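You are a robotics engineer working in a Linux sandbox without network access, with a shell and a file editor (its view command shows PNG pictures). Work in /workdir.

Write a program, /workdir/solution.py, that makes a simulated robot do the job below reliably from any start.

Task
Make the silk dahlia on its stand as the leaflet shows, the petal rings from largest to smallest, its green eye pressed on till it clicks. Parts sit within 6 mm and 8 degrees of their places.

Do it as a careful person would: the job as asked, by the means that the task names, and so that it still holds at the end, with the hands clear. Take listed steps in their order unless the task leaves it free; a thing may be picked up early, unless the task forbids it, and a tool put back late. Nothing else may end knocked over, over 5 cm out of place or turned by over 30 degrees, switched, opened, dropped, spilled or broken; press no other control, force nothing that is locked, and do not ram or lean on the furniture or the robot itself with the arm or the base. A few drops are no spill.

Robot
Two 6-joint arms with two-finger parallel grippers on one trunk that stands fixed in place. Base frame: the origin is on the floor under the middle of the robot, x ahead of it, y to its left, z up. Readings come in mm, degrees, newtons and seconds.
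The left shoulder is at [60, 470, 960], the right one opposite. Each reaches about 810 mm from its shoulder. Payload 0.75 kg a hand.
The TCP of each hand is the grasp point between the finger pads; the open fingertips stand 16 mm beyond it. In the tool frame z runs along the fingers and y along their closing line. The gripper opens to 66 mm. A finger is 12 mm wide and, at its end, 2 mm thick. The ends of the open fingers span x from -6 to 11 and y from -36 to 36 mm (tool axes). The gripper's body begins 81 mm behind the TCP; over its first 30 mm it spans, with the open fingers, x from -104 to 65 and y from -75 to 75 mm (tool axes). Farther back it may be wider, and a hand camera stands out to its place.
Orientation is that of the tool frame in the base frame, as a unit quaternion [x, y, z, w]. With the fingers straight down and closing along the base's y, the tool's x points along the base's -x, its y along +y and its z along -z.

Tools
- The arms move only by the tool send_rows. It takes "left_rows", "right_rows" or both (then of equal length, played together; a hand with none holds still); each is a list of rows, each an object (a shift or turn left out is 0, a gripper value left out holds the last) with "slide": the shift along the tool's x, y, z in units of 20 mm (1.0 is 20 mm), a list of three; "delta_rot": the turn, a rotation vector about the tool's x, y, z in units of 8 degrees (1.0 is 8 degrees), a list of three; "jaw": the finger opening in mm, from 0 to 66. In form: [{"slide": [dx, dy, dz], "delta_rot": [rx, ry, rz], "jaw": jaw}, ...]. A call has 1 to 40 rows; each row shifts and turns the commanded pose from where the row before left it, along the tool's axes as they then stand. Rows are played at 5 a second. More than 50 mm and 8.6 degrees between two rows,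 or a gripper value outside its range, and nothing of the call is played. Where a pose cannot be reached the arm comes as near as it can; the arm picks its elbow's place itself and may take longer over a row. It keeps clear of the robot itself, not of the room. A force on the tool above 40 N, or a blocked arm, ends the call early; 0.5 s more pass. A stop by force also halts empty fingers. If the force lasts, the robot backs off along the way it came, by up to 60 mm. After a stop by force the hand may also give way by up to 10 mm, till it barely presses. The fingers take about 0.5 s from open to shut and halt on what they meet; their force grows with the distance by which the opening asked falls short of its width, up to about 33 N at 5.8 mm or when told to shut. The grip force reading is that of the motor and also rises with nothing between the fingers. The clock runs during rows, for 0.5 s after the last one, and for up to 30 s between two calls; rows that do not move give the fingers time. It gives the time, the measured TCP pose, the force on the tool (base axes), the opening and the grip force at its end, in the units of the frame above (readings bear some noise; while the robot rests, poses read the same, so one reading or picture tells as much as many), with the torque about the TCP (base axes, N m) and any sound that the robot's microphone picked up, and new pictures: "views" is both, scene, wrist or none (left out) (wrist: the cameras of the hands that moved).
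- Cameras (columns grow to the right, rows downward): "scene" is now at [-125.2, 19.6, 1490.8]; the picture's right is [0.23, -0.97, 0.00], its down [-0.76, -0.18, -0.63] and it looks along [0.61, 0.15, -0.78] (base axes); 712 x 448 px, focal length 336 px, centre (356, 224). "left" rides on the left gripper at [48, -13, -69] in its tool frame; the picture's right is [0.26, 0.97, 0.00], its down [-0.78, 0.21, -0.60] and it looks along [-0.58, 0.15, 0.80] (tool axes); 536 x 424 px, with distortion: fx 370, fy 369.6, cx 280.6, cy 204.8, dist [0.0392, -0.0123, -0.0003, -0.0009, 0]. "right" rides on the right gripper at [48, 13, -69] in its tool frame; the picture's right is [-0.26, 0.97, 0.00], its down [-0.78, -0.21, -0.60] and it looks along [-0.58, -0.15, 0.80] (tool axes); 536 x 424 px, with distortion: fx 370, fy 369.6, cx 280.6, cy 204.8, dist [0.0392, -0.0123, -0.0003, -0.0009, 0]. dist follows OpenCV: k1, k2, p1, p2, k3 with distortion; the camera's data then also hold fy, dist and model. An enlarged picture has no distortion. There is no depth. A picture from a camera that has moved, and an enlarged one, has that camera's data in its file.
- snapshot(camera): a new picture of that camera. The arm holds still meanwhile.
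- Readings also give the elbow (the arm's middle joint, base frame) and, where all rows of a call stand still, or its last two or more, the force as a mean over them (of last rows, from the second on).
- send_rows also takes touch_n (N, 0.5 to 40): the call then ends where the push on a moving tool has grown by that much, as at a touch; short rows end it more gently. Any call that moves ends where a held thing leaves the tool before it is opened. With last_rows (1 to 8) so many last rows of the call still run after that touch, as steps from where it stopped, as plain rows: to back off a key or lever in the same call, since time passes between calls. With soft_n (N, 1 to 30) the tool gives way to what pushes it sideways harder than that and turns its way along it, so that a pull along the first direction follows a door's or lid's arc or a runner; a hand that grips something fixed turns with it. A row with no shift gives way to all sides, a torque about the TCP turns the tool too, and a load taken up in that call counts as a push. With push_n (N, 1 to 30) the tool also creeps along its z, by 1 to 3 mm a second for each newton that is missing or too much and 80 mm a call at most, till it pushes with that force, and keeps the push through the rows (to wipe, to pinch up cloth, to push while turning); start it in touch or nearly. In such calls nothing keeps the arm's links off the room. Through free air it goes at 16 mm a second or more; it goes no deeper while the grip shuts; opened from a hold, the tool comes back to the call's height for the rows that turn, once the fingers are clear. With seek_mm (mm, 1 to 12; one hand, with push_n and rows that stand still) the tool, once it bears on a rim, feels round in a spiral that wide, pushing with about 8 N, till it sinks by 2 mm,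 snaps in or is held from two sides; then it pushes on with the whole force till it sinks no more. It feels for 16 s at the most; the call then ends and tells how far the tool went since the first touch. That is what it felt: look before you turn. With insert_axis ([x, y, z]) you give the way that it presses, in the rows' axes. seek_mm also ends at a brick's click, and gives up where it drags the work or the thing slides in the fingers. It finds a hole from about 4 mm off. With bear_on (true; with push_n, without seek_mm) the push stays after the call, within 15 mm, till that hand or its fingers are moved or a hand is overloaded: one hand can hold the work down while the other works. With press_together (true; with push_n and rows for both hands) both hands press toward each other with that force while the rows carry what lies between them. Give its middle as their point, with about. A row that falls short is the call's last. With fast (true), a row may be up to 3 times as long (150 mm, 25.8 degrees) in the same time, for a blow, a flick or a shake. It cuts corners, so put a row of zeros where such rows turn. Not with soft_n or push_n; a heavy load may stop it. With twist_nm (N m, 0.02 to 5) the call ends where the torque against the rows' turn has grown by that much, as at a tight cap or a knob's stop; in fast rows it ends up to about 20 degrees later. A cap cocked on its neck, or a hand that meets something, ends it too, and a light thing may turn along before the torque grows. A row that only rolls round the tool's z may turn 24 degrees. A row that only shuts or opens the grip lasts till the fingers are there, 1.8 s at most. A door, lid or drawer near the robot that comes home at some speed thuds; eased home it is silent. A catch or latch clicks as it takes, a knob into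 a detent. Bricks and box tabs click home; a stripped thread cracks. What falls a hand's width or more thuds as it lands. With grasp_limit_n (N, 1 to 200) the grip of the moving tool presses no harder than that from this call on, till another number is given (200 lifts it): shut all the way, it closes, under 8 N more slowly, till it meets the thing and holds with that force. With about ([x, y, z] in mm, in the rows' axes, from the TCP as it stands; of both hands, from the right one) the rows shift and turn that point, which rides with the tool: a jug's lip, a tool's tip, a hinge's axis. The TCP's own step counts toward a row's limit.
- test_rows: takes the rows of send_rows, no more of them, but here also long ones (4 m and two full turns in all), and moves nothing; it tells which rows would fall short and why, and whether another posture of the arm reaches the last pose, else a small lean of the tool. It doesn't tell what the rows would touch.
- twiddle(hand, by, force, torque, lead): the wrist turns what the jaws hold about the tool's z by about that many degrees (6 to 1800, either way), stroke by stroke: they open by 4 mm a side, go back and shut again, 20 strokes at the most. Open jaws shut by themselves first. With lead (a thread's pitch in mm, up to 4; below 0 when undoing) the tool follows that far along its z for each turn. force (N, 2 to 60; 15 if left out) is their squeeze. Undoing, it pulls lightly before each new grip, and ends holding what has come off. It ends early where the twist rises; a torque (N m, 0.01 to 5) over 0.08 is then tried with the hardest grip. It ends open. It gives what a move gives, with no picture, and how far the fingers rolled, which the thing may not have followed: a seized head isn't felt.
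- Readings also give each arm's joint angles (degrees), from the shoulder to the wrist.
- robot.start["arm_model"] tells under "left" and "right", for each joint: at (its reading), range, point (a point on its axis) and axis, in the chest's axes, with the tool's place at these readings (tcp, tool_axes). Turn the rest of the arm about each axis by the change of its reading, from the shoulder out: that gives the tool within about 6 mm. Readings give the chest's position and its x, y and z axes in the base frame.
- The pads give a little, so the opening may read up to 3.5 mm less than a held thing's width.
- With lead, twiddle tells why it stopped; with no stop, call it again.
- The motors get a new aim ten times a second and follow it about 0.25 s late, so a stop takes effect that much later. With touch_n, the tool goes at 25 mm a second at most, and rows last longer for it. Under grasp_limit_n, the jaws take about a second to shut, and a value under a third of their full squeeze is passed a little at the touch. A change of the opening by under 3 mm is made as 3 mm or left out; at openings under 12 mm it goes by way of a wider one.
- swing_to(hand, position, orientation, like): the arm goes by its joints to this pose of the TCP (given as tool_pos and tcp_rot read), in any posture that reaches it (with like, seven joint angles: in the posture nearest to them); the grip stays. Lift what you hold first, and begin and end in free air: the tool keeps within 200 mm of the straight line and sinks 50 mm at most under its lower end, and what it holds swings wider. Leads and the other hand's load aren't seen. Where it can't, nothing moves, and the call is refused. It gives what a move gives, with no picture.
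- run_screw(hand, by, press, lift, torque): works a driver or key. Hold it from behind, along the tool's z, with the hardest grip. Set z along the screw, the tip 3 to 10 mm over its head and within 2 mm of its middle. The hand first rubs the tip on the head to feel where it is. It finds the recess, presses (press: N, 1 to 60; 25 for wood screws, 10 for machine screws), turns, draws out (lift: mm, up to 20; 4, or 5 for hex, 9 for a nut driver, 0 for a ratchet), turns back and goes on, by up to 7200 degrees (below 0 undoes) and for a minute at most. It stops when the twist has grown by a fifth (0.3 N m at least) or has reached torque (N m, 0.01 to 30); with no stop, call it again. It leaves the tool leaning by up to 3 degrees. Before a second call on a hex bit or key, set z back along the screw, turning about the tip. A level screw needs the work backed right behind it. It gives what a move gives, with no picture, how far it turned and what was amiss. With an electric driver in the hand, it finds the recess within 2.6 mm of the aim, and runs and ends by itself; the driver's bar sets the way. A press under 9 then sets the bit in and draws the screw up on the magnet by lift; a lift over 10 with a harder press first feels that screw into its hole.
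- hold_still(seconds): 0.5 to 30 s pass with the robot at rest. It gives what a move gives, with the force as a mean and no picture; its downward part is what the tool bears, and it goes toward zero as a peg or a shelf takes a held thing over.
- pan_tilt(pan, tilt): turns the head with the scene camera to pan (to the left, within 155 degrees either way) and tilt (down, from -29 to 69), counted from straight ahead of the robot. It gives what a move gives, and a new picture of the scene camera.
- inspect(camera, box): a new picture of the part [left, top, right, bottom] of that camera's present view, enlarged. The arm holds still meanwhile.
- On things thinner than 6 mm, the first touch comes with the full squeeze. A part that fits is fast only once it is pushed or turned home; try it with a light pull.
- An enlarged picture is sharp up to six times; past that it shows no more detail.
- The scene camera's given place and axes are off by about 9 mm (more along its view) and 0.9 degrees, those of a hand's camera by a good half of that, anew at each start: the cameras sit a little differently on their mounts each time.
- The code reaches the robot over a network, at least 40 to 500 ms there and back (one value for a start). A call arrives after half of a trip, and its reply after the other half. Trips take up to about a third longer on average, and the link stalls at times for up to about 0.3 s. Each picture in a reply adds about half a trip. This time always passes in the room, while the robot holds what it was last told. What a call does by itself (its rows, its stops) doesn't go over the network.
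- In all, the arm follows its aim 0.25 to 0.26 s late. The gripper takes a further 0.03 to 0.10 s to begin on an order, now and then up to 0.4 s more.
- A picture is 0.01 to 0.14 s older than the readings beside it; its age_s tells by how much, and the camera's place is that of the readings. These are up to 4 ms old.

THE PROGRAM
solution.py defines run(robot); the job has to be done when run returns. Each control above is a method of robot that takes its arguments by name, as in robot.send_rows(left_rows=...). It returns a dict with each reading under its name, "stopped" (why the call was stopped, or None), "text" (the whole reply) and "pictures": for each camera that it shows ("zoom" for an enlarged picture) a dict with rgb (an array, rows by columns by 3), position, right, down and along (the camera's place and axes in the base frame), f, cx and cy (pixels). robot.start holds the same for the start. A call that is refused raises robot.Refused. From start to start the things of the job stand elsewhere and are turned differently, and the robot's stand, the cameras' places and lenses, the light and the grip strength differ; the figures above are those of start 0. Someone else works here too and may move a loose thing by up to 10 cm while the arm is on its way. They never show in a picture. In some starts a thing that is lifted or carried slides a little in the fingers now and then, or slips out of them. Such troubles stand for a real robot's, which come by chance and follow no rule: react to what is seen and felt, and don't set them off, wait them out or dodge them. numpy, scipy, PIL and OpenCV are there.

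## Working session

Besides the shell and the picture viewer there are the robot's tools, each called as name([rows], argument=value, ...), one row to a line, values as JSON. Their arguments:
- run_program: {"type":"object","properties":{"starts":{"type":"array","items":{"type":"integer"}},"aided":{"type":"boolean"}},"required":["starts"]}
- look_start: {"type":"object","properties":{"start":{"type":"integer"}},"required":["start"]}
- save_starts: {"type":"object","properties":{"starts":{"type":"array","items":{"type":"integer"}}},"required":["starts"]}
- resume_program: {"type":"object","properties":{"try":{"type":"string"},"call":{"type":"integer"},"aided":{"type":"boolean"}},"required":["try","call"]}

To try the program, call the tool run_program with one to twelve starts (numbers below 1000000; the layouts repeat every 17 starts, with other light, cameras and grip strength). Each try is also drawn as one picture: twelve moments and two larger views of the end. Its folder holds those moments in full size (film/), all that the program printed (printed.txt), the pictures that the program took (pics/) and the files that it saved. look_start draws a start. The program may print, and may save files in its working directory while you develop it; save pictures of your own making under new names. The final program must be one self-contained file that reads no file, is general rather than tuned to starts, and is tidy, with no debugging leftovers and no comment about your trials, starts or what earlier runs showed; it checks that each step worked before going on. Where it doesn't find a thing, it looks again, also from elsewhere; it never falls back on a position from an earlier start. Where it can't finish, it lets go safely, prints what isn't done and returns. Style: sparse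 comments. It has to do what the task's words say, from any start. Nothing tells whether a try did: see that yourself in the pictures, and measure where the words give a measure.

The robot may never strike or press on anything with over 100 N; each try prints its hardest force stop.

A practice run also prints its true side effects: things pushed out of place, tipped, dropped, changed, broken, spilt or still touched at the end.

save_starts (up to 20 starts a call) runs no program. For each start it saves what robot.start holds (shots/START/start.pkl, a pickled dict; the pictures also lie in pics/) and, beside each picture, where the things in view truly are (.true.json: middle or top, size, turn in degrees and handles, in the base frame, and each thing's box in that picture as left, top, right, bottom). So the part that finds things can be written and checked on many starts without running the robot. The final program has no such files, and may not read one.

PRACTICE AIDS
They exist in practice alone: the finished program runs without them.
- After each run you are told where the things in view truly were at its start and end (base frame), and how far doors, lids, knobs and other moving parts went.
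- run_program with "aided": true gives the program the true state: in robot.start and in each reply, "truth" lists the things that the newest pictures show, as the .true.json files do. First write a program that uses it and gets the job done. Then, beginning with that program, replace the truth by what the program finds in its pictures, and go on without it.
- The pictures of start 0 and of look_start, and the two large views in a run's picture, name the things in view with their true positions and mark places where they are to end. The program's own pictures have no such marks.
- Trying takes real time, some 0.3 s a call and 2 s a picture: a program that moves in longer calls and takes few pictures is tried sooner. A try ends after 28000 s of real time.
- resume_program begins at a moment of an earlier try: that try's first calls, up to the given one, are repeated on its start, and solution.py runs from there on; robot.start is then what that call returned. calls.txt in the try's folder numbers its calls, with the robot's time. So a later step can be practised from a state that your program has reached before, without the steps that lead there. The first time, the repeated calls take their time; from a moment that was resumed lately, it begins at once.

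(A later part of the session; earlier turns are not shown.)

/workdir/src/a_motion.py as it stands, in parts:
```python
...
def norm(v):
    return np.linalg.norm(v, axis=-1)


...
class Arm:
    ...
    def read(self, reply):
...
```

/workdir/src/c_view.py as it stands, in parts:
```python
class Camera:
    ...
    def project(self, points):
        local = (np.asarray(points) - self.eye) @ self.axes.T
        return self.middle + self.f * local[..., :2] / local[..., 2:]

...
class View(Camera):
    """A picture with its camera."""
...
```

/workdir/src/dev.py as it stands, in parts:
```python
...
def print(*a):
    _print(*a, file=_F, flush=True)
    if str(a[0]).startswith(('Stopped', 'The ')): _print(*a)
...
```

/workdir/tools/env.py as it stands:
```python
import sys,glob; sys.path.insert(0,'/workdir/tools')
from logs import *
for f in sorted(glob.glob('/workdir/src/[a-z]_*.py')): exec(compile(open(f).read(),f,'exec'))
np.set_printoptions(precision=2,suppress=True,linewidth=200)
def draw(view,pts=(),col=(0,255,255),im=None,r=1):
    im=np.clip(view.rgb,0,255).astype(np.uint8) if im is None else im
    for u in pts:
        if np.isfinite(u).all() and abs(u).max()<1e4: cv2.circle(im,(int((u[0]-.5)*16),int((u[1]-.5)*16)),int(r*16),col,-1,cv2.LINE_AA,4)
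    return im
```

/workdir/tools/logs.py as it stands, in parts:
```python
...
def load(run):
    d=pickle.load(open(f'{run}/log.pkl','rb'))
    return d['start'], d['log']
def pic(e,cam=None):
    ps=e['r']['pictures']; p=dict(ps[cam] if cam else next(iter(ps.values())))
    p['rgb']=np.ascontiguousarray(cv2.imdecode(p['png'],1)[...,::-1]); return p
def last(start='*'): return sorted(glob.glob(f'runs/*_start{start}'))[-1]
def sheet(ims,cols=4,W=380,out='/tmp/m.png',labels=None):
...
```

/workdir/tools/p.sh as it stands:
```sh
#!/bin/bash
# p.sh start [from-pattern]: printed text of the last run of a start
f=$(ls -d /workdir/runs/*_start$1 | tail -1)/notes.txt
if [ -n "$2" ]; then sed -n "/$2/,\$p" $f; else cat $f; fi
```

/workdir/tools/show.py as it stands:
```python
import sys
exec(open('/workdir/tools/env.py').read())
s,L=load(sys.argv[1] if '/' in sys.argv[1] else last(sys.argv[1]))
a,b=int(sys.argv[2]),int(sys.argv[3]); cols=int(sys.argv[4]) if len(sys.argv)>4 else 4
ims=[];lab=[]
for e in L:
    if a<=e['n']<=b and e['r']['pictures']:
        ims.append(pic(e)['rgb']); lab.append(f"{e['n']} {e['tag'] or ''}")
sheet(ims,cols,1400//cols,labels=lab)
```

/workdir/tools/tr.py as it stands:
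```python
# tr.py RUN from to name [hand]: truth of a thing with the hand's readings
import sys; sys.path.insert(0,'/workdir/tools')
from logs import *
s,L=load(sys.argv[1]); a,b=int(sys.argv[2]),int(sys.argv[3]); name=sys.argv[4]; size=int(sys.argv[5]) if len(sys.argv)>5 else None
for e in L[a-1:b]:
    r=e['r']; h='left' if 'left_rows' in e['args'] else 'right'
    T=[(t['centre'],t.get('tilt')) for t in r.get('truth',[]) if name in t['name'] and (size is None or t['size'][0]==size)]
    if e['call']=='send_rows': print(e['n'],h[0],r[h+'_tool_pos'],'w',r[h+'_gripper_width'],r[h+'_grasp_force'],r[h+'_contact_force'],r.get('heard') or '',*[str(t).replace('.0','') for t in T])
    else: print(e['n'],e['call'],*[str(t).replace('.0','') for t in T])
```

View /tmp/m.png

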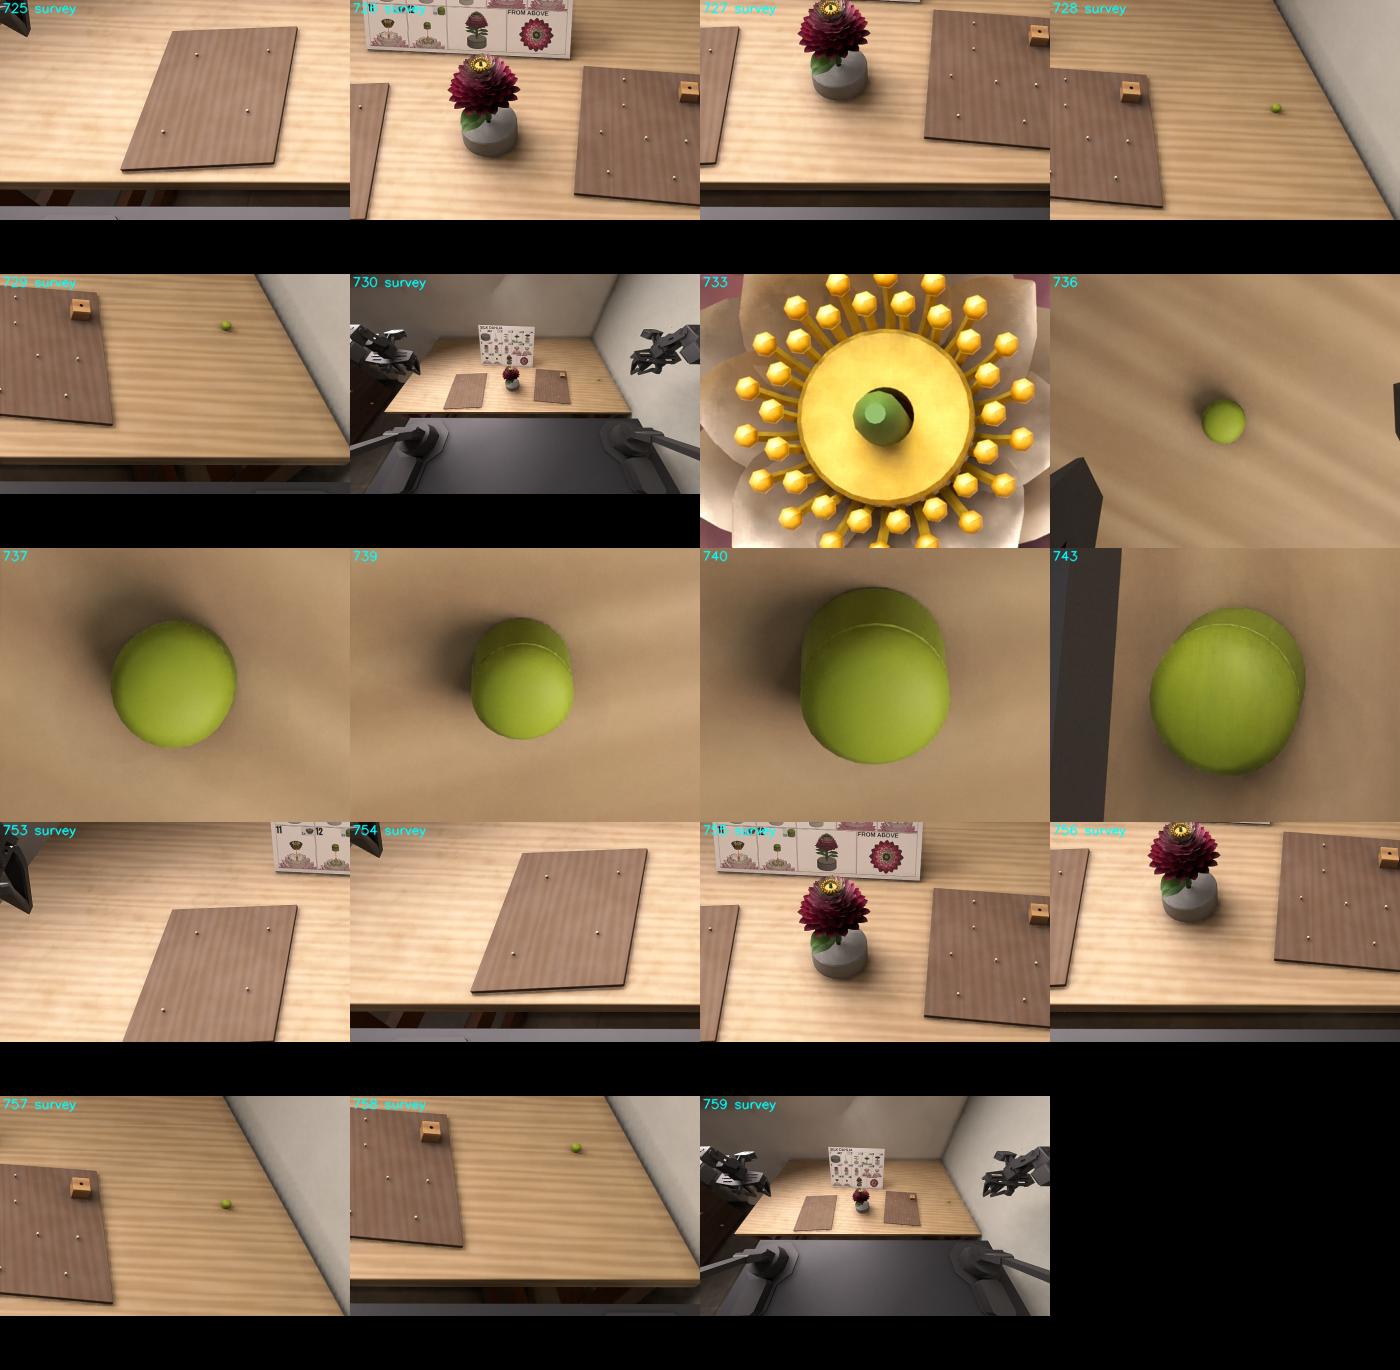

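```bash
cd /workdir && cat > /tmp/walls.py <<'E'
exec(open('/workdir/tools/env.py').read())
seen={}
for d in sorted(glob.glob('runs/0[34]*_start*'))[::-1]:
    k=int(d.split('start')[1])%17
    if k in seen: continue
    try: s,L=load(d)
    except Exception: continue
    e=[e for e in L if e['call']=='pan_tilt']
    if e: seen[k]=(d,e[0])
ims=[];lab=[]
for k in sorted(seen):
    v=View(pic(seen[k][1])); im=np.clip(v.rgb,0,255).astype(np.uint8)
    for y in (-700,-640,640,700):
        draw(v,v.project(np.array([(x,y,740.) for x in range(300,900,50)])),im=im,col=(0,255,255) if abs(y)==640 else (255,0,0))
    ims.append(im[40:330]); lab.append(seen[k][0])
sheet(ims,3,640,labels=lab)
print(sorted(seen))
E
python3 /tmp/walls.py
```

```text
[0, 1, 2, 3, 5, 6, 7, 8, 9, 10, 11, 12, 13, 14, 15, 16]
```

View /tmp/m.png

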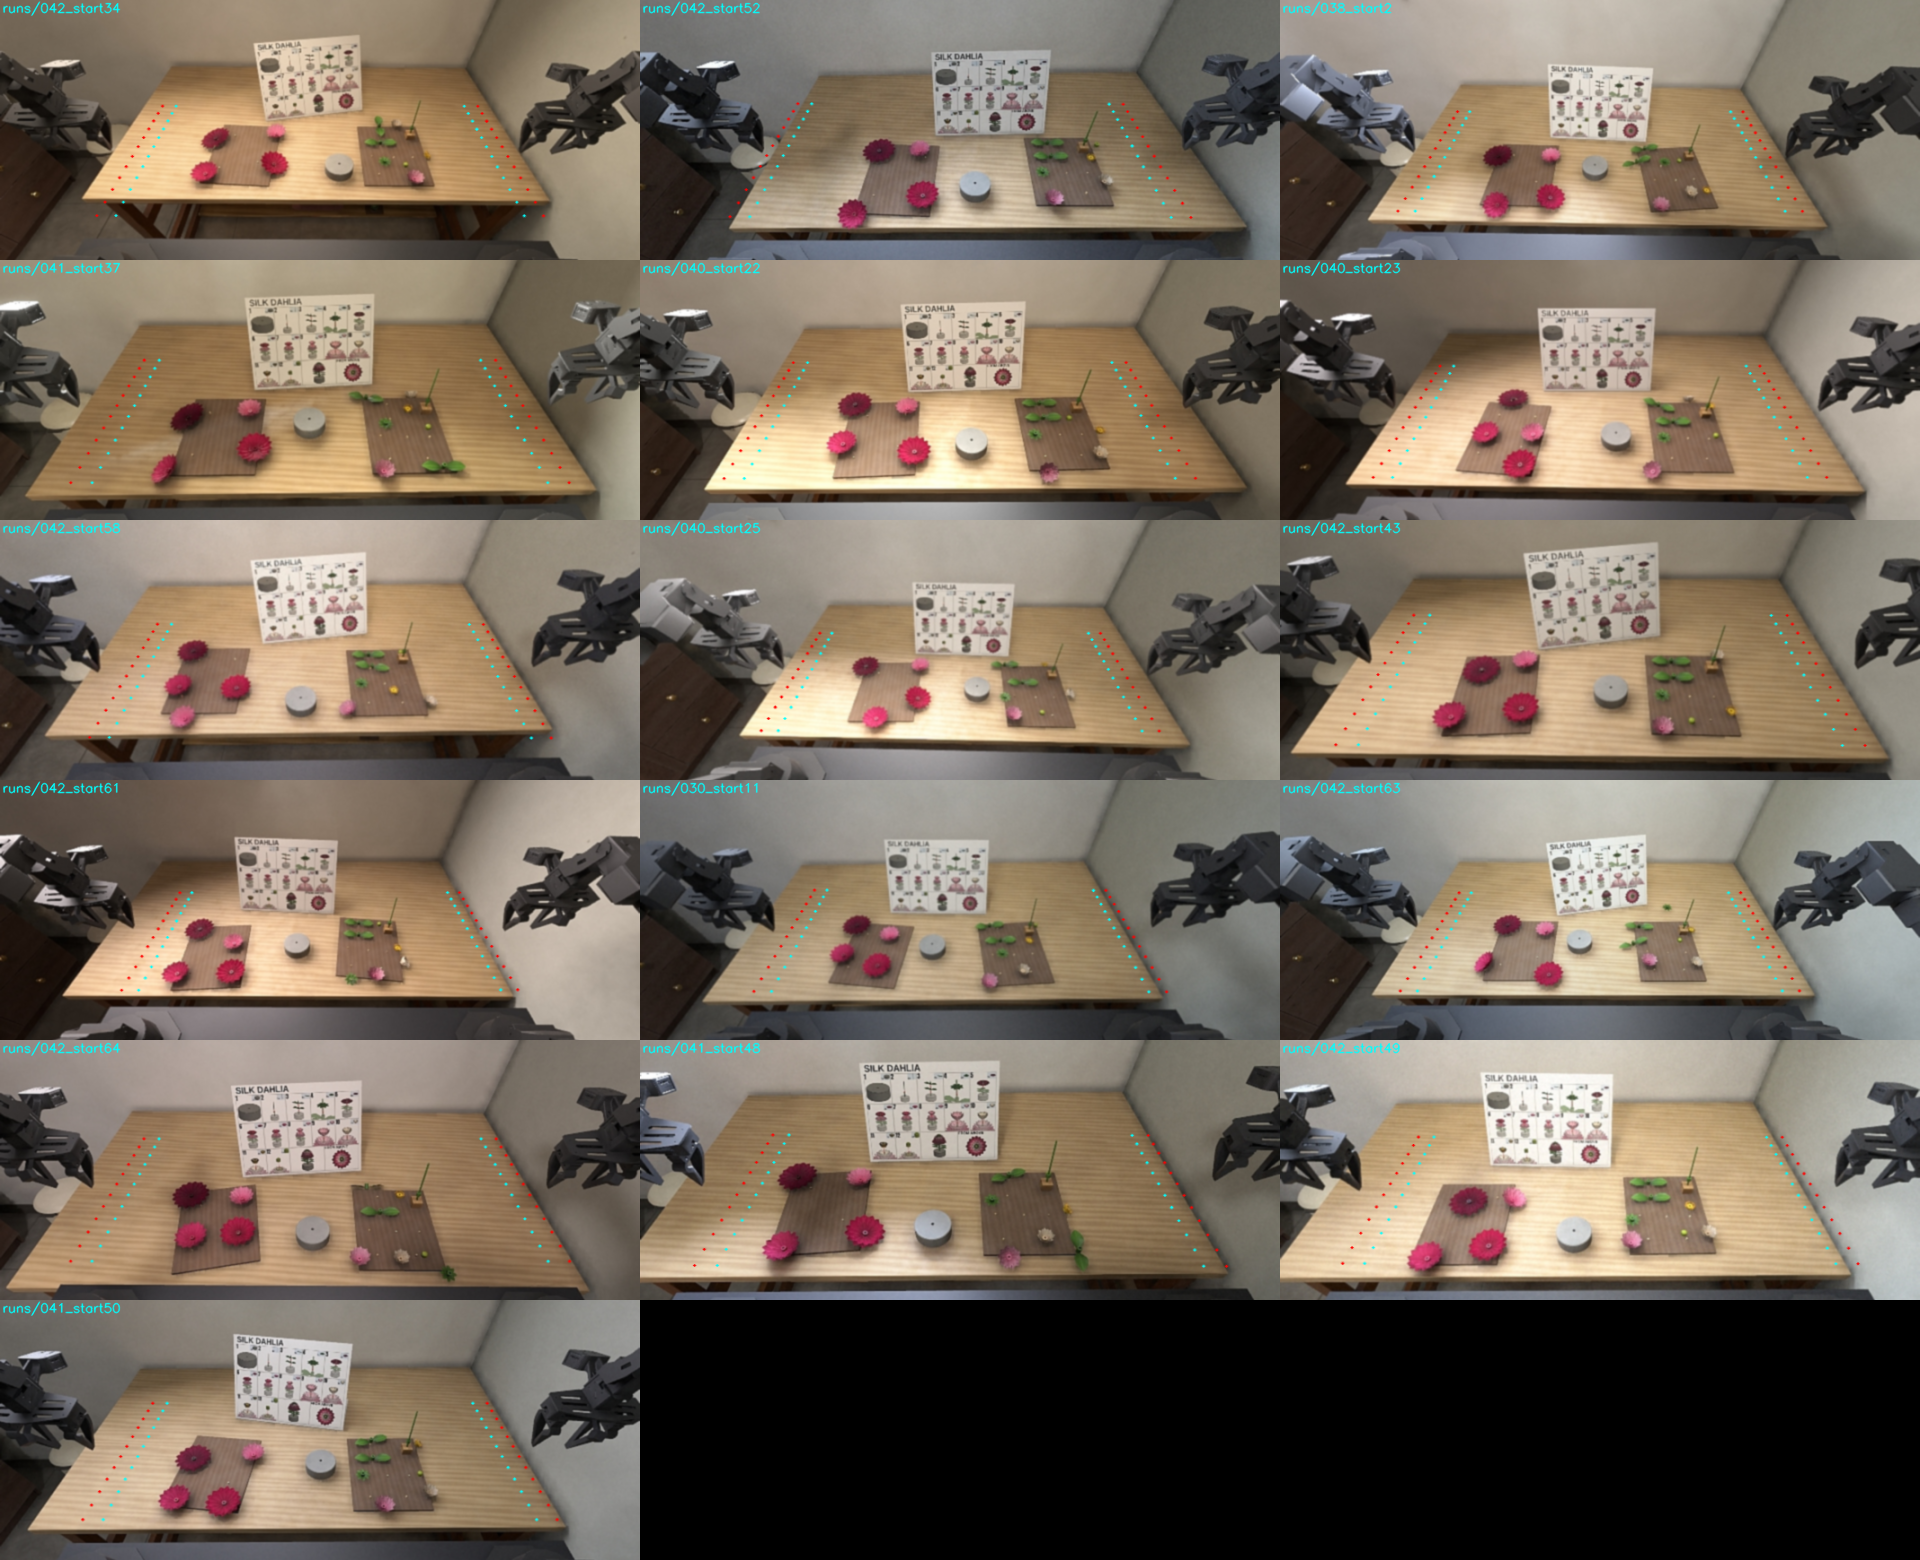

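```bash
cd /workdir && cat > tools/forces.py <<'E'
import sys; sys.path.insert(0,'/workdir/tools')
from logs import *
lim=float(sys.argv[2]) if len(sys.argv)>2 else 13
for d in sorted(glob.glob('runs/'+sys.argv[1]+'*')):
    s,L=load(d); out=[]
    for e in L:
        if e['call']!='send_rows': continue
        h='left' if 'left_rows' in e['args'] else 'right'
        f=np.array(e['r'][h+'_contact_force'])
        if np.linalg.norm(f)>lim: out.append('%d%s%s@%s e%d'%(e['n'],h[0],f.round().astype(int).tolist(),np.round(e['r'][h+'_tool_pos']).astype(int).tolist(),e['r'][h+'_joint angles'][3]))
    print(d,len(L),len(out),' '.join(out[:8]))
E
python3 tools/forces.py 04 15
```

```text
runs/040_start18 228 0 
runs/040_start20 278 0 
runs/040_start22 710 0 
runs/040_start23 804 0 
runs/040_start25 746 0 
runs/040_start30 208 0 
runs/041_start35 441 0 
runs/041_start37 794 0 
runs/041_start41 836 0 
runs/041_start44 812 0 
runs/041_start46 278 0 
runs/041_start47 364 0 
runs/041_start48 785 0 
runs/041_start50 755 0 
runs/042_start34 702 0 
runs/042_start43 721 0 
runs/042_start49 753 0 
runs/042_start52 852 0 
runs/042_start58 757 0 
runs/042_start61 821 2 741r[0, 14, 10]@[537, -521, 814] e69 742r[-6, 18, 10]@[534, -521, 782] e68
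runs/042_start63 740 1 729r[3, 5, 15]@[473, 65, 939] e52
runs/042_start64 833 0 
```

```bash
cd /workdir && python3 tools/show.py runs/042_start34 104 146 4; python3 - <<'E'
import sys; sys.path.insert(0,'/workdir/tools')
from logs import *
np.set_printoptions(precision=1,suppress=True,linewidth=200)
s,L=load('runs/042_start34')
for e in L[104:150]:
    for sh in e.get('shape',[]): print(e['n'],sh[0],'guess',sh[3],'out',sh[-1][0],sh[-1][2],sh[5])
print([t for t in L[112]['r']['truth'] if 'stem' in t['name']])
E
```

```text
113 tip_lines guess [ 615.4 -342.1  926. ] out [ 615.4 -342.1  926. ] 0.0 [0.14, 30]
114 tip_lines guess [ 615.4 -342.1  926. ] out [ 614.3 -337.6  934.8] 0.40816326530612246 [0.14, 10]
129 rim_lines guess [483.5 -75.7 780. ] out [506.4 -78.7 754. ] 0.7604166666666666 [2, 130, 0.1, 20]
131 tip_lines guess [ 615.4 -342.1  926. ] out [ 615.4 -342.1  926. ] 0.0 [0.14, 30]
132 tip_lines guess [ 615.4 -342.1  926. ] out [ 618.  -346.   919.3] 0.4625 [0.14, 10]
147 rim_lines guess [483.5 -75.7 780. ] out [506.7 -78.7 753.7] 0.7604166666666666 [2, 130, 0.1, 20]
149 tip_lines guess [ 615.4 -342.9  926. ] out [ 650.3 -355.3  928.1] 0.9741379310344828 [0.14, 30]
150 tip_lines guess [ 650.3 -355.3  928.1] out [ 651.1 -356.   927.4] 0.896551724137931 [0.14, 10]
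[{'name': 'dahlia stem', 'centre': [652.0, -358.0, 837.0], 'size': [13.0, 13.0, 178.0], 'yaw': -90.0, 'tilt': 2, 'foot_top_z': [748.0, 926.0]}]
```

View /tmp/m.png

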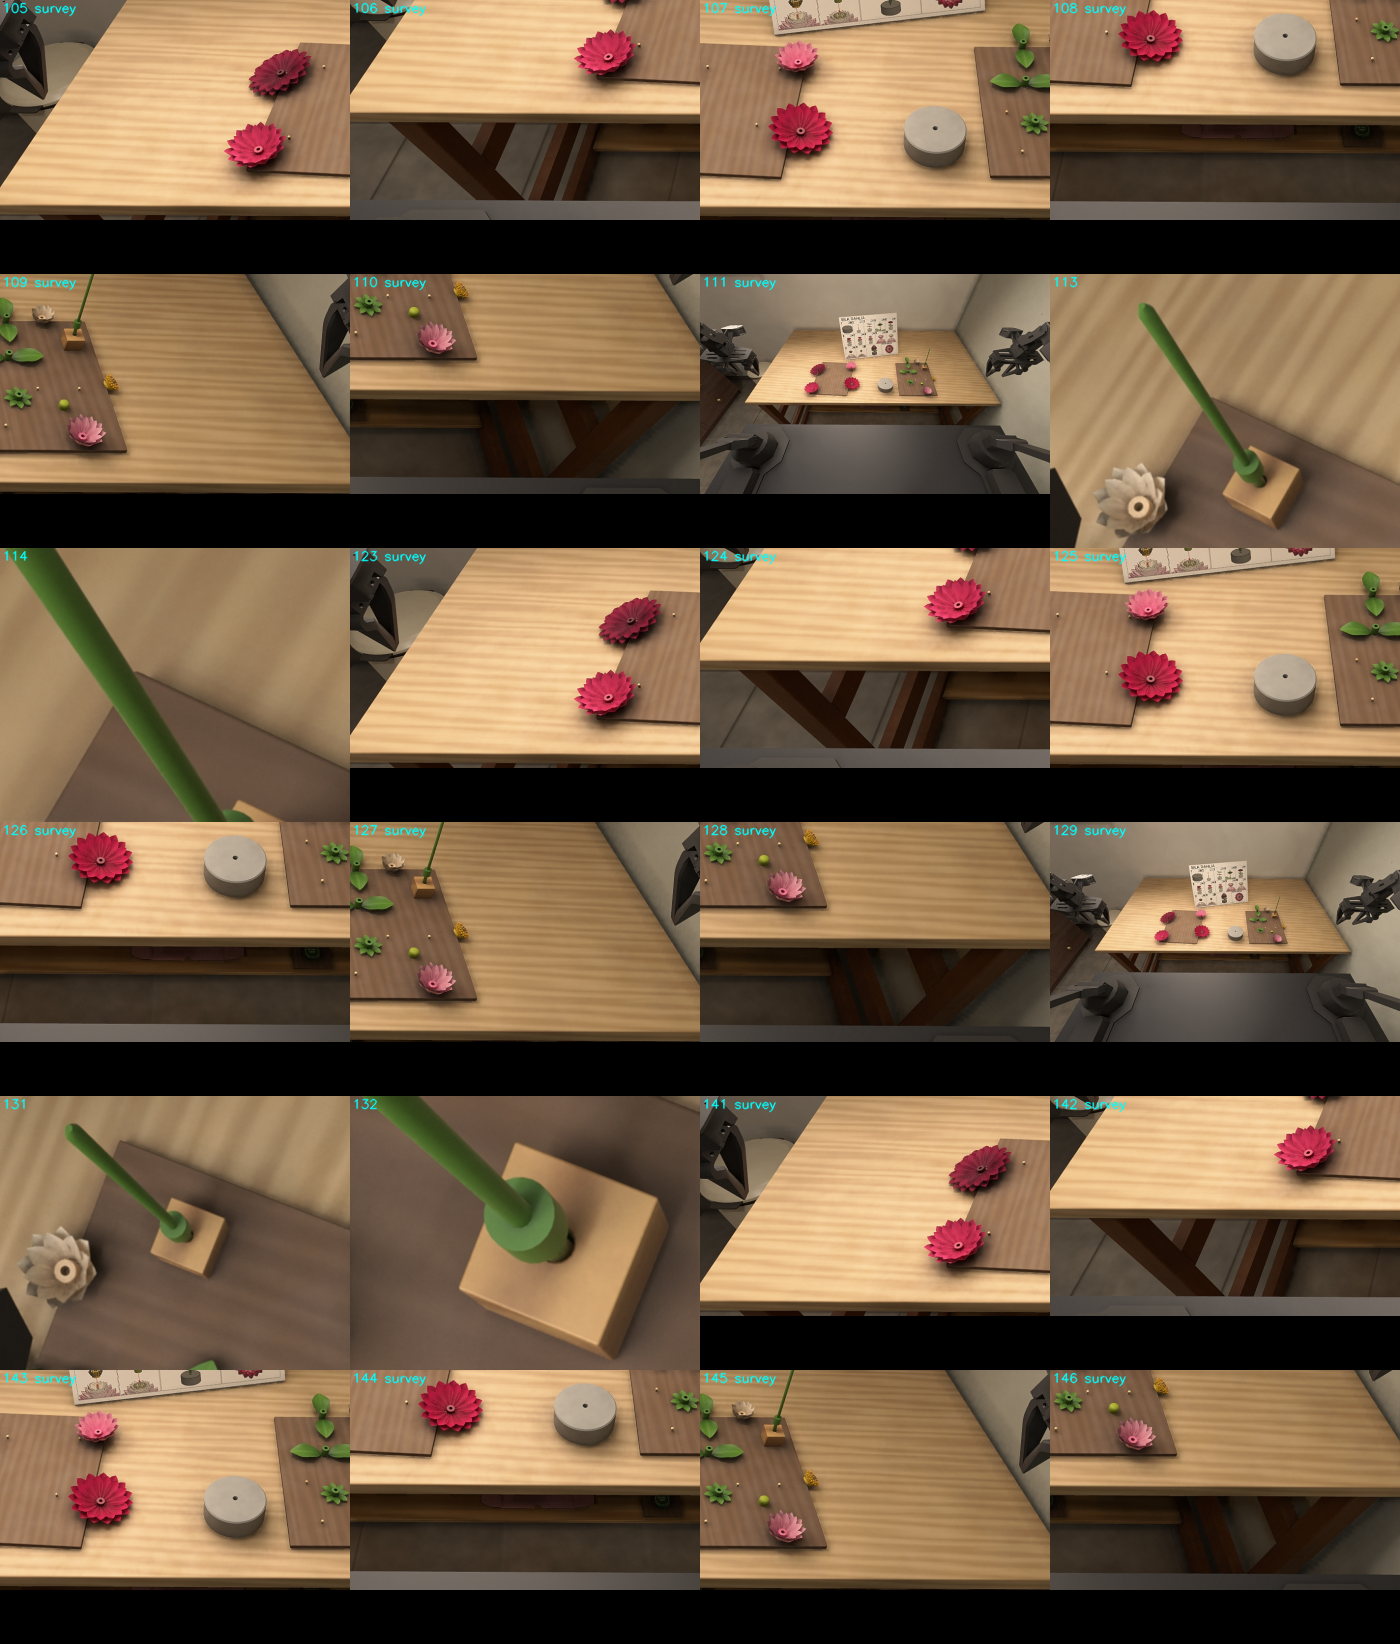

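```bash
cd /workdir && tools/p.sh 64 "set_stem" | head -42 | cut -c1-150; tools/p.sh 64 "62 mm ring'" | head -24 | cut -c1-150; tools/p.sh 61 "set_stem" | head -26 | cut -c1-150; grep -h "down" runs/04[12]*/notes.txt | awk '{print}' | grep -E " -(9|1[0-4])\.[0-9]+ ?\]" | sed -E 's/.* (-[0-9.]+) ?\] \[.*share/\1/' | sort -n | tr '\n' ';'
```

```text
== set_stem []
  [129] stem [-0.24  0.21 -0.12]
  [131] stem in hand [17.82 -0.07 -0.56] 3.7
  [133] stem in hand [18.32 -0.3  -1.67] 3.5
  [136] stem in hand [17.74 -0.72 -0.25] 3.5
  [139]    sight stand's hole [376.43  20.7  778.07] share 0.74
  [143]    sight stand's hole [377.87  20.25 778.56] share 0.72
  [144] TROUBLE the stem's foot is not to be seen
  [160] SURVEY stem None None
  [161]    sight stem's tip [ 379.8  -470.79 1121.92] share 0.72
  [161] stem in hand [18.47 -0.2  -2.49] 3.9
  [163]    sight stem's tip [378.61  24.86 990.33] share 0.79
  [163] stem in hand [17.63 -0.75 -0.33] 3.9
  [166]    sight stand's hole [376.45  21.11 778.29] share 0.72
  [170]    sight stand's hole [378.12  19.44 778.11] share 0.76
  [171] foot [0.25 0.77] angle 64
  [185] planted [ 1.58  3.06 -2.01] [0.9 4.6 6.7]
  [185] MISS
  [187]    sight stem's tip [375.08  20.66 974.45] share 0.73
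  [187] stem in hand [17.6  -0.88  0.14] 3.9
  [190]    sight stand's hole [378.25  19.64 778.49] share 0.74
  [194]    sight stand's hole [376.25  20.63 777.8 ] share 0.76
  [195] foot [-3.51 -0.63] angle 63
  [197] stem in hand [18.33 -0.31 -1.97] 3.9
  [200]    sight stand's hole [376.58  20.95 777.91] share 0.79
  [204]    sight stand's hole [378.13  20.04 778.35] share 0.78
  [205] foot [ 1.4  -0.35] angle 63
  [219] planted [ -0.31   0.12 -28.54] [1.5 1.6 1.7]
  [226] tip [ -0.95   0.52 143.57]
== put_on ['first leaf collar']
  [237]    view [ 3.96 -0.94  2.69] tilt 1 21 mark 0.98
  [240]    view [ 3.61 -0.54  1.55] tilt 0 71 mark 0.91
  [250] at [ 0.16 -0.16 -0.61] up 0.6 [-1.9 -2.4  2.3] True tilt 0 lean 38
  [252] in hand [ 4.35 -0.16 11.2 ] moved 0.8 turned 0.3 lean 38.1 side 0.0 seen 38.1 -0.0 mark 0.91 12.2
  [254] in hand [ 4.32 -0.17 11.26] moved 0.1 turned 0.0 lean 38.1 side 0.0 seen 37.9 -0.3 mark 0.98 12.2
  [256] in hand [ 4.61 -0.17 11.59] moved 0.4 turned 0.0 lean 38.1 side 0.0 seen 37.6 -0.1 mark 0.85 12.1
  [262] in hand [ 4.61 -0.18 11.6 ] moved 0.0 turned 0.0 lean 38.1 side 0.0 seen 37.6 -0.1 mark 0.82 12.1
  [277] down [ -0.76  -0.31 -45.86] [-0.6 -1.8  1.6] share 0.88
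  [281] top first leaf collar dz 1.6 miss 0.2 share 0.78
== put_on ['second leaf collar']
  [288]    view [19.08 -0.18 -7.02] tilt 49 79 mark 0.91
  [291]    view [19.49 -0.25 -7.58] tilt 44 49 mark 0.92
== put_on ['62 mm ring']
  [600]    view [-4.55 -0.44  1.95] tilt 0 16 mark 0.91
  [603]    view [-5.13 -0.23  1.4 ] tilt 0 70 mark 0.99
  [614] at [ 0.63  0.09 -0.23] up 0.6 [-2.5 -2.5  1.9] True tilt 0 lean 39
  [616] in hand [-3.79  0.36 24.3 ] moved 1.8 turned 0.8 lean 39.5 side -1.0 seen 39.5 -1.7 mark 0.99 61.3
  [618] in hand [-3.77  0.36 24.28] moved 0.0 turned 0.5 lean 39.5 side -1.5 seen 39.5 -1.6 mark 0.98 61.3
  [621] in hand [-1.5   0.32 29.6 ] moved 5.8 turned 2.7 lean 42.0 side -2.5 seen 42.8 -2.6 mark 1.00 58.5
  [627] in hand [-1.51  0.32 29.61] moved 0.0 turned 0.5 lean 42.5 side -2.5 seen 42.8 -2.6 mark 1.00 58.5
  [638] down [ 0.53  0.51 -9.15] [0.7 3.4 1.4] share 0.90
  [638] MISS [ 0.53  0.51 -9.15] [0.7 3.4 1.4]
  [646] in hand [-1.64  0.32 29.58] moved 0.1 turned 0.5 lean 43.0 side -2.5 seen 42.8 -2.6 mark 0.98 58.5
  [652] in hand [-1.64  0.32 29.59] moved 0.0 turned 0.0 lean 43.0 side -2.5 seen 42.9 -2.6 mark 1.00 58.5
  [660] down [-0.12  0.17 -9.37] [1.  3.7 1.1] share 0.91
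  [660] MISS [-0.12  0.17 -9.37] [1.  3.7 1.1]
  [668] in hand [-0.74  0.52 30.24] moved 1.1 turned 2.0 lean 41.0 side -2.5 seen 40.3 -2.9 mark 0.94 58.5
  [674] in hand [-0.75  0.51 30.24] moved 0.0 turned 0.5 lean 40.5 side -2.5 seen 40.3 -3.0 mark 1.00 58.5
  [686] down [ -0.35  -0.05 -11.09] [2.  4.2 2. ] share 0.94
  [690] top 62 mm ring dz 0.2 miss 0.0 share 0.79
== put_on ['48 mm ring']
  [695]    view [-1.65 -2.19  2.18] tilt 1 20 mark 0.89
  [698]    view [-1.82 -1.35  1.87] tilt 0 74 mark 0.88
  [708] at [ 0.31 -0.42 -0.27] up 0.4 [-0.9 -1.5  1.2] True tilt 0 lean 39
  [710] in hand [-1.87 -0.3  22.22] moved 0.8 turned 0.3 lean 39.2 side 0.0 seen 39.2 0.7 mark 0.95 45.3
  [712] in hand [-1.84 -0.29 22.16] moved 0.1 turned 0.5 lean 39.2 side 0.5 seen 39.1 0.7 mark 0.92 45.3
== set_stem []
  [126] stem [ 0.01  0.25 -0.18]
  [128] stem in hand [18.82 -1.05 -3.19] 3.8
  [130] stem in hand [18.94 -0.39 -3.39] 3.8
  [132] stem in hand [18.64 -0.43 -2.81] 3.8
  [135]    sight stand's hole [467.61  81.23 779.25] share 0.71
  [140]    sight stand's hole [469.38  80.79 778.41] share 0.72
  [141] foot [-1.06 -0.94] angle 88
  [152] planted [ 2.95  3.   -0.39] [1.9 3.  6.7]
  [152] MISS
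  [154] stem in hand [18.95 -0.41 -2.6 ] 3.8
  [157]    sight stand's hole [469.13  81.39 778.97] share 0.66
  [162]    sight stand's hole [467.5   81.04 778.97] share 0.74
  [163] foot [-1.34 -0.34] angle 89
  [181] planted [ -0.11   0.54 -30.6 ] [0.3 0.8 1.6]
  [188] tip [  3.1   -1.76 142.79]
== put_on ['first leaf collar']
  [201]    view [-0.04  2.22  2.59] tilt 0 14 mark 1.00
  [204]    view [0.17 1.89 2.32] tilt 1 61 mark 1.00
  [214] at [-0.81 -0.29  0.29] up -0.7 [-2.7 -2.4  2.4] True tilt 0 lean 41
  [216] in hand [ 5.12 -0.34  9.7 ] moved 0.9 turned 1.4 lean 41.8 side 0.0 seen 42.3 -0.2 mark 0.82 12.2
  [218] in hand [ 5.17 -0.33  9.6 ] moved 0.1 turned 0.5 lean 42.3 side 0.0 seen 42.4 -0.4 mark 0.82 12.2
  [220] in hand [ 5.24 -0.33  9.79] moved 0.2 turned 0.0 lean 42.3 side 0.0 seen 41.9 0.0 mark 0.86 12.2
  [226] in hand [ 5.23 -0.33  9.8 ] moved 0.0 turned 0.0 lean 42.3 side 0.0 seen 42.0 -0.2 mark 0.83 12.2
  [243] down [  0.44   0.1  -42.72] [-0.1  0.5  1.8] share 0.90
  [247] top first leaf collar dz 1.7 miss 0.4 share 0.74
-14.85 0.95;-14.15 0.81;-14.09 0.95;-14.06 0.92;-13.98 0.97;-13.97 0.95;-13.82 0.87;-13.8 0.94;-13.6 0.94;-13.58 0.90;-13.51 0.96;-13.46 0.90;-13.46 0.95;-12.86 0.88;-12.86 0.90;-12.82 0.89;-12.65 1.00;-12.6 0.96;-12.46 0.89;-12.43 0.91;-12.39 0.94;-12.32 0.90;-12.32 0.95;-12.11 0.94;-12.06 0.95;-12.03 0.96;-11.78 0.89;-11.46 0.93;-11.35 0.82;-11.16 0.90;-11.09 0.94;-10.95 0.93;-10.74 0.93;-10.72 0.91;-10.5 0.93;-9.57 0.96;-9.37 0.91;-9.15 0.90;
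```

```bash
cd /workdir && python3 tools/show.py runs/042_start64 128 146 4; python3 tools/tr.py runs/042_start64 170 190 "dahlia stem" | cut -c1-150
```

```text
170 inspect ([378, 22, 903], 1)
171 inspect ([378, 22, 903], 1)
172 r [368.3, 14.7, 961.0] w 3.9 26.9 [2.6, 10.5, 0.6]  ([375, 16, 887], 1)
173 r [369.4, 16.0, 961.8] w 3.9 26.8 [2.3, 6.7, -0.2]  ([377, 18, 887], 1)
174 r [369.2, 16.1, 956.5] w 3.9 27.4 [2.3, 6.5, 1.0]  ([377, 18, 882], 1)
175 r [368.8, 14.1, 949.2] w 3.9 26.7 [2.6, 7.9, -0.7]  ([376, 16, 875], 1)
176 r [368.7, 14.1, 949.3] w 3.9 27.0 [1.6, 4.7, -0.9]  ([376, 16, 875], 1)
177 r [368.7, 14.1, 949.5] w 3.9 26.9 [-0.8, -0.7, -0.9]  ([376, 16, 875], 1)
178 r [369.0, 15.5, 949.4] w 3.9 27.1 [0.5, 2.8, -0.4]  ([376, 18, 875], 1)
179 r [368.5, 15.0, 946.1] w 3.9 27.1 [2.5, 7.5, 0.3]  ([376, 17, 872], 1)
180 r [368.6, 14.9, 945.1] w 3.9 26.5 [2.0, 6.5, 0.2]  ([376, 17, 871], 1)
181 r [368.5, 14.9, 943.4] w 3.9 27.1 [1.8, 5.1, 0.2]  ([376, 17, 869], 1)
182 r [367.3, 15.3, 943.1] w 3.9 26.8 [1.5, 4.8, 1.1]  ([375, 18, 869], 0)
183 r [367.5, 15.6, 943.1] w 3.9 27.0 [1.8, 7.6, 4.7]  ([375, 18, 869], 0)
184 r [367.8, 16.4, 942.9] w 3.9 26.5 [0.7, 5.7, 6.3]  ([375, 18, 869], 1)
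185 r [368.0, 16.5, 942.9] w 3.9 26.8 [0.9, 4.6, 6.7]  ([375, 18, 869], 1)
186 r [366.5, 15.5, 961.8] w 3.9 26.7 [0.1, 0.8, -2.7]  ([374, 18, 888], 1)
187 inspect ([374, 18, 888], 1)
188 l [338.9, 152.8, 852.5] w 60.0 0.0 [-2.0, 0.8, 2.7]  ([374, 18, 889], 1)
189 inspect ([374, 18, 889], 1)
190 inspect ([374, 18, 889], 1)
```

View /tmp/m.png

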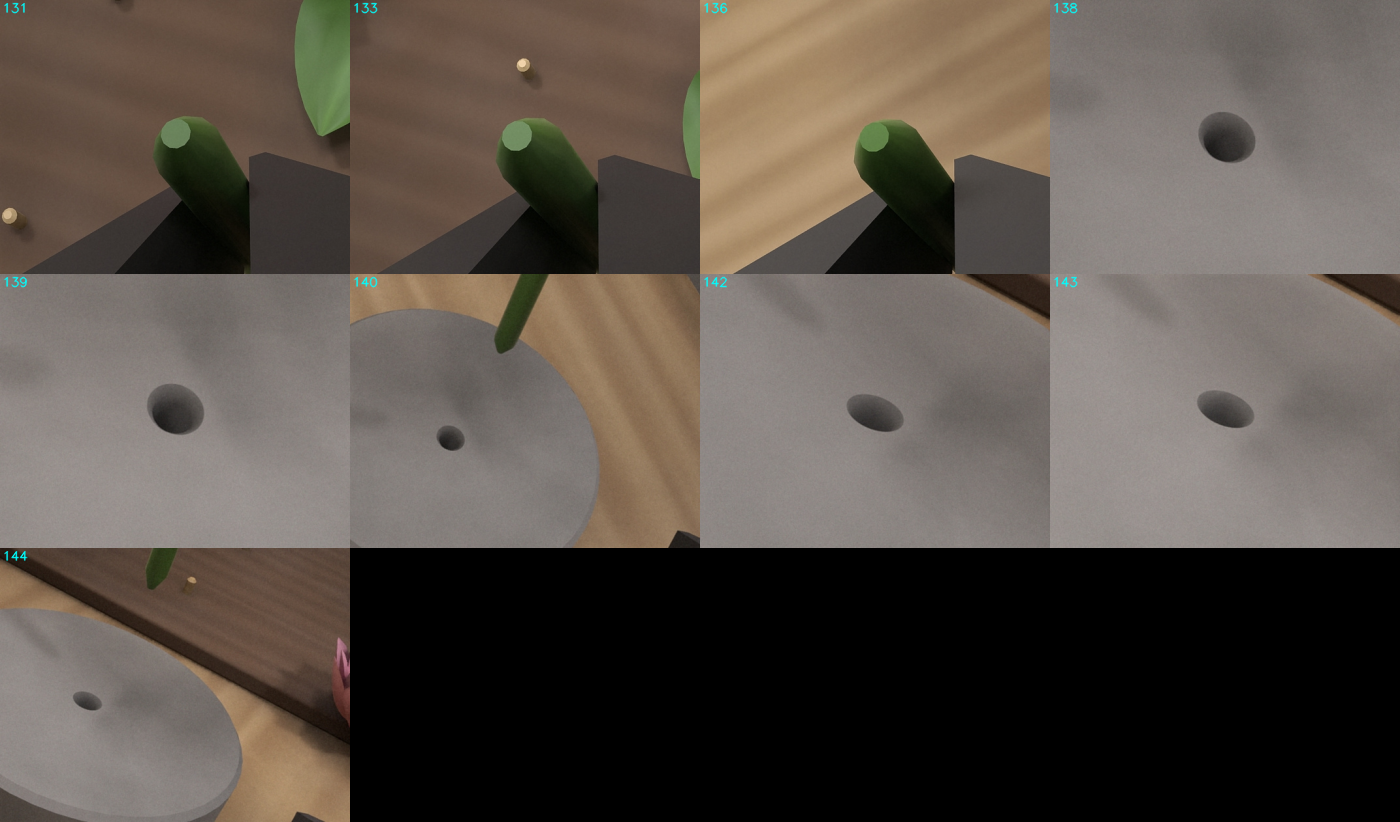

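```bash
cd /workdir && tools/p.sh 49 "crown'" | head -22 | cut -c1-150; tools/p.sh 52 "'eye'" | cut -c1-150; python3 - <<'E'
import sys; sys.path.insert(0,'/workdir/tools')
from logs import *
for run,name in (('042_start49','crown'),('042_start52','eye'),('042_start52','trimmings')):
    s,L=load('runs/'+run); last=None
    for e in L:
        T=[(t['centre'],t.get('tilt'),t['yaw']) for t in e['r'].get('truth',[]) if name in t['name'] or name=='eye' and 'button' in t['name']]
        if T and (last is None or np.abs(np.array(T[0][0])-last).max()>=1):
            print(run,e['n'],T); last=np.array(T[0][0])
            if name!='trimmings' and last[2]>850: break
E
```

```text
== put_on ['stamen crown']
  [624]    view [-1.85 -0.51  1.75] tilt 2 11 mark 0.92
  [627]    view [-1.85 -0.51  1.75] tilt 0 0 mark 0.00
  [630]    view [-1.85 -0.51  1.75] tilt 0 0 mark 0.00
  [633]    view [-1.55 -7.86 29.58] tilt 39 39 mark 0.00
  [636]    view [-1.85 -0.51  1.75] tilt 0 0 mark 0.00
  [639]    view [-1.85 -0.51  1.75] tilt 0 0 mark 0.00
  [642]    view [-1.85 -0.51  1.75] tilt 0 0 mark 0.00
  [642] TROUBLE the stamen crown is not where it was seen
  [659] SURVEY stamen crown [ 488.4  -276.83  757.  ] [ 519.7  -214.22  757.  ]
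  [664]    view [-0.2  -0.18  1.46] tilt 1 13 mark 0.81
  [667]    view [-0.06 -0.47  1.64] tilt 0 67 mark 0.75
  [676] at [ 0.66  0.18 -0.29] up 0.6 [-1.8  0.1  1.5] True tilt 0 lean 39
  [678] in hand [ 1.   -0.12 19.73] moved 1.5 turned 0.2 lean 39.2 side 0.0 seen 39.6 -0.3 mark 0.84 27.7
  [680] in hand [ 1.02 -0.14 19.67] moved 0.1 turned 0.5 lean 39.2 side -0.5 seen 39.0 -1.2 mark 0.84 27.7
  [683] in hand [ 1.   -0.13 19.64] moved 0.0 turned 0.0 lean 39.2 side -0.5 seen 39.0 -1.0 mark 0.82 27.7
  [689] in hand [ 0.98 -0.13 19.7 ] moved 0.1 turned 0.0 lean 39.2 side -0.5 seen 39.4 -0.4 mark 0.85 27.7
  [696] down [  0.2   -0.92 -12.82] [-0.4  0.2  1.4] share 0.89
  [700] top stamen crown dz -0.9 miss 0.2 share 0.84
== put_on ['eye']
  [705]    view [ 0.26 -1.19  0.7 ] tilt 0 0 mark 1.00
  [708]    view [ 0.34 -1.28  1.19] tilt 0 0 mark 0.99
== put_on ['eye']
  [711]    view [  8.56 -12.25 -23.76] tilt 179 179 mark 1.00
  [714]    view [  8.86 -11.96 -23.65] tilt 179 179 mark 0.98
  [724] at [-0.79 -0.41  1.09] up -1.3 [-2.5  0.4  1.4] True tilt 180 lean 138
  [726] in hand [-4.42 -1.42 24.86] moved 3.9 turned 1.5 lean -139.8 side 0.0 seen -149.1 -10.2 mark 0.66 14.8
  [728] in hand [-5.44 -0.37 23.59] moved 1.9 turned 0.5 lean -139.3 side 0.0 seen -135.6 -0.6 mark 0.65 14.8
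  [728] TROUBLE the eye has to be taken anew
  [733] set down eye [ 527.5  -518.5   749.21] tilt 101
  [756] NOTE stand moved [-24.3   -2.09   0.  ] [-0.01  0.25  0.  ]
  [762]    view [  5.25  -5.88 -15.65] tilt 85 85 mark 0.94
  [765]    view [  7.17 -12.58  -9.27] tilt 0 0 mark 0.00
  [768]    view [  7.17 -12.58  -9.27] tilt 0 0 mark 0.00
  [771]    view [  7.17 -12.58  -9.27] tilt 0 0 mark 0.00
  [774]    view [  7.17 -12.58  -9.27] tilt 0 0 mark 0.00
  [777]    view [  7.17 -12.58  -9.27] tilt 0 0 mark 0.00
  [780]    view [  7.17 -12.58  -9.27] tilt 0 0 mark 0.00
  [780] TROUBLE the eye is not where it was seen
  [795] SURVEY eye [ 526.55 -512.57  762.  ] [ 464.92 -479.31  762.  ]
  [798] NOTE stand moved [-24.36  -2.02   0.  ] [0.   0.67 0.  ]
  [804]    view [ -0.26  -6.94 -16.31] tilt 88 88 mark 0.94
  [807]    view [  0.33  -7.27 -15.5 ] tilt 89 89 mark 0.84
  [817] at [0.26 0.29 0.49] up -0.5 [-1.3 -1.2  2.2] True tilt 88 lean 51
  [819] in hand [ 3.81 -0.45 12.83] moved 0.3 turned 1.9 lean 53.3 side -0.5 seen 54.9 -5.3 mark 0.68 14.8
  [821] in hand [ 3.37 -0.35 14.09] moved 1.3 turned 1.5 lean 54.8 side -0.5 seen 57.1 -3.8 mark 0.78 14.8
  [823] in hand [ 4.01 -0.22 12.87] moved 1.4 turned 0.0 lean 54.8 side -0.5 seen 54.4 -2.6 mark 0.71 14.6
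  [829] in hand [ 4.07 -0.23 13.06] moved 0.2 turned 0.5 lean 55.3 side -0.5 seen 55.9 -2.7 mark 0.73 14.6
  [842] HEARD snap
  [842] pressed [-0.37  0.01 -9.62] [1.8 2.3 9.1]
  [848] top eye dz 2.1 miss 0.0 share 0.90
END calls 852 cpu 76
042_start49 1 [([487.0, -279.0, 755.0], 0, 152.0)]
042_start49 220 [([486.0, -279.0, 755.0], 0, 152.0)]
042_start49 625 [([520.0, -216.0, 755.0], 0, 152.0)]
042_start49 677 [([520.0, -218.0, 755.0], 0, 159.0)]
042_start49 679 [([519.0, -218.0, 781.0], 1, 159.0)]
042_start49 681 [([397.0, 49.0, 970.0], 17, -60.0)]
042_start52 1 [([593.0, -478.0, 747.0], 180, -56.0)]
042_start52 727 [([592.0, -478.0, 771.0], 180, -56.0)]
042_start52 730 [([592.0, -478.0, 772.0], 180, -56.0)]
042_start52 733 [([592.0, -479.0, 804.0], 180, -56.0)]
042_start52 734 [([593.0, -480.0, 805.0], 180, -56.0)]
042_start52 735 [([530.0, -520.0, 799.0], 101, -175.0)]
042_start52 736 [([530.0, -521.0, 768.0], 101, -175.0)]
042_start52 737 [([528.0, -519.0, 760.0], 101, -174.0)]
042_start52 738 [([528.0, -519.0, 758.0], 101, -174.0)]
042_start52 739 [([528.0, -519.0, 755.0], 101, -174.0)]
042_start52 740 [([528.0, -519.0, 753.0], 100, -174.0)]
042_start52 741 [([527.0, -519.0, 751.0], 100, -174.0)]
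042_start52 742 [([530.0, -520.0, 750.0], 101, -175.0)]
042_start52 743 [([529.0, -520.0, 750.0], 101, -174.0)]
042_start52 744 [([534.0, -524.0, 748.0], 86, -155.0)]
042_start52 763 [([471.0, -489.0, 748.0], 90, 49.0)]
042_start52 820 [([471.0, -488.0, 778.0], 90, 49.0)]
042_start52 822 [([385.0, -21.0, 971.0], 2, -175.0)]
042_start52 1 [([483.0, -334.0, 757.0], 0, -90.0)]
042_start52 235 [([481.0, -335.0, 757.0], 0, -90.0)]
042_start52 343 [([480.0, -336.0, 757.0], 0, -90.0)]
```

```bash
cd /workdir && grep -H -E "left the tool|HEARD thud|not in the fingers" runs/0*/notes.txt | cut -c1-120 | grep -v TROUBLE.stopped; ls runs | wc -l; grep -c "in hand" runs/0*/notes.txt | awk -F: '$2>0' | wc -l; cat runs/042_start34/printed.txt | tail -20; ls runs/042_start34
```

```text
runs/038_start2/notes.txt:  [758] HEARD thud
runs/039_start30/notes.txt:  [331] TROUBLE the first leaf collar is not in the fingers
runs/039_start30/notes.txt:  [412] TROUBLE the first leaf collar is not in the fingers
runs/039_start30/notes.txt:  [478] TROUBLE the first leaf collar is not in the fingers
runs/040_start23/notes.txt:  [702] HEARD thud
runs/041_start41/notes.txt:  [501] TROUBLE the 82 mm ring is not in the fingers
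runs/042_start34/notes.txt:  [396] HEARD thud
runs/042_start34/notes.txt:  [396] STOP stopped in row 15 (left hand): the held thing left the tool; the commanded pose 
72
33
Stopped, as the stem's tip is not where it was expected. Not in place: 82 mm ring, 62 mm ring, 48 mm ring, stamen crown, eye.
calls.txt
film
film.png
log.pkl
notes.txt
pics
printed.txt
solution.py
```

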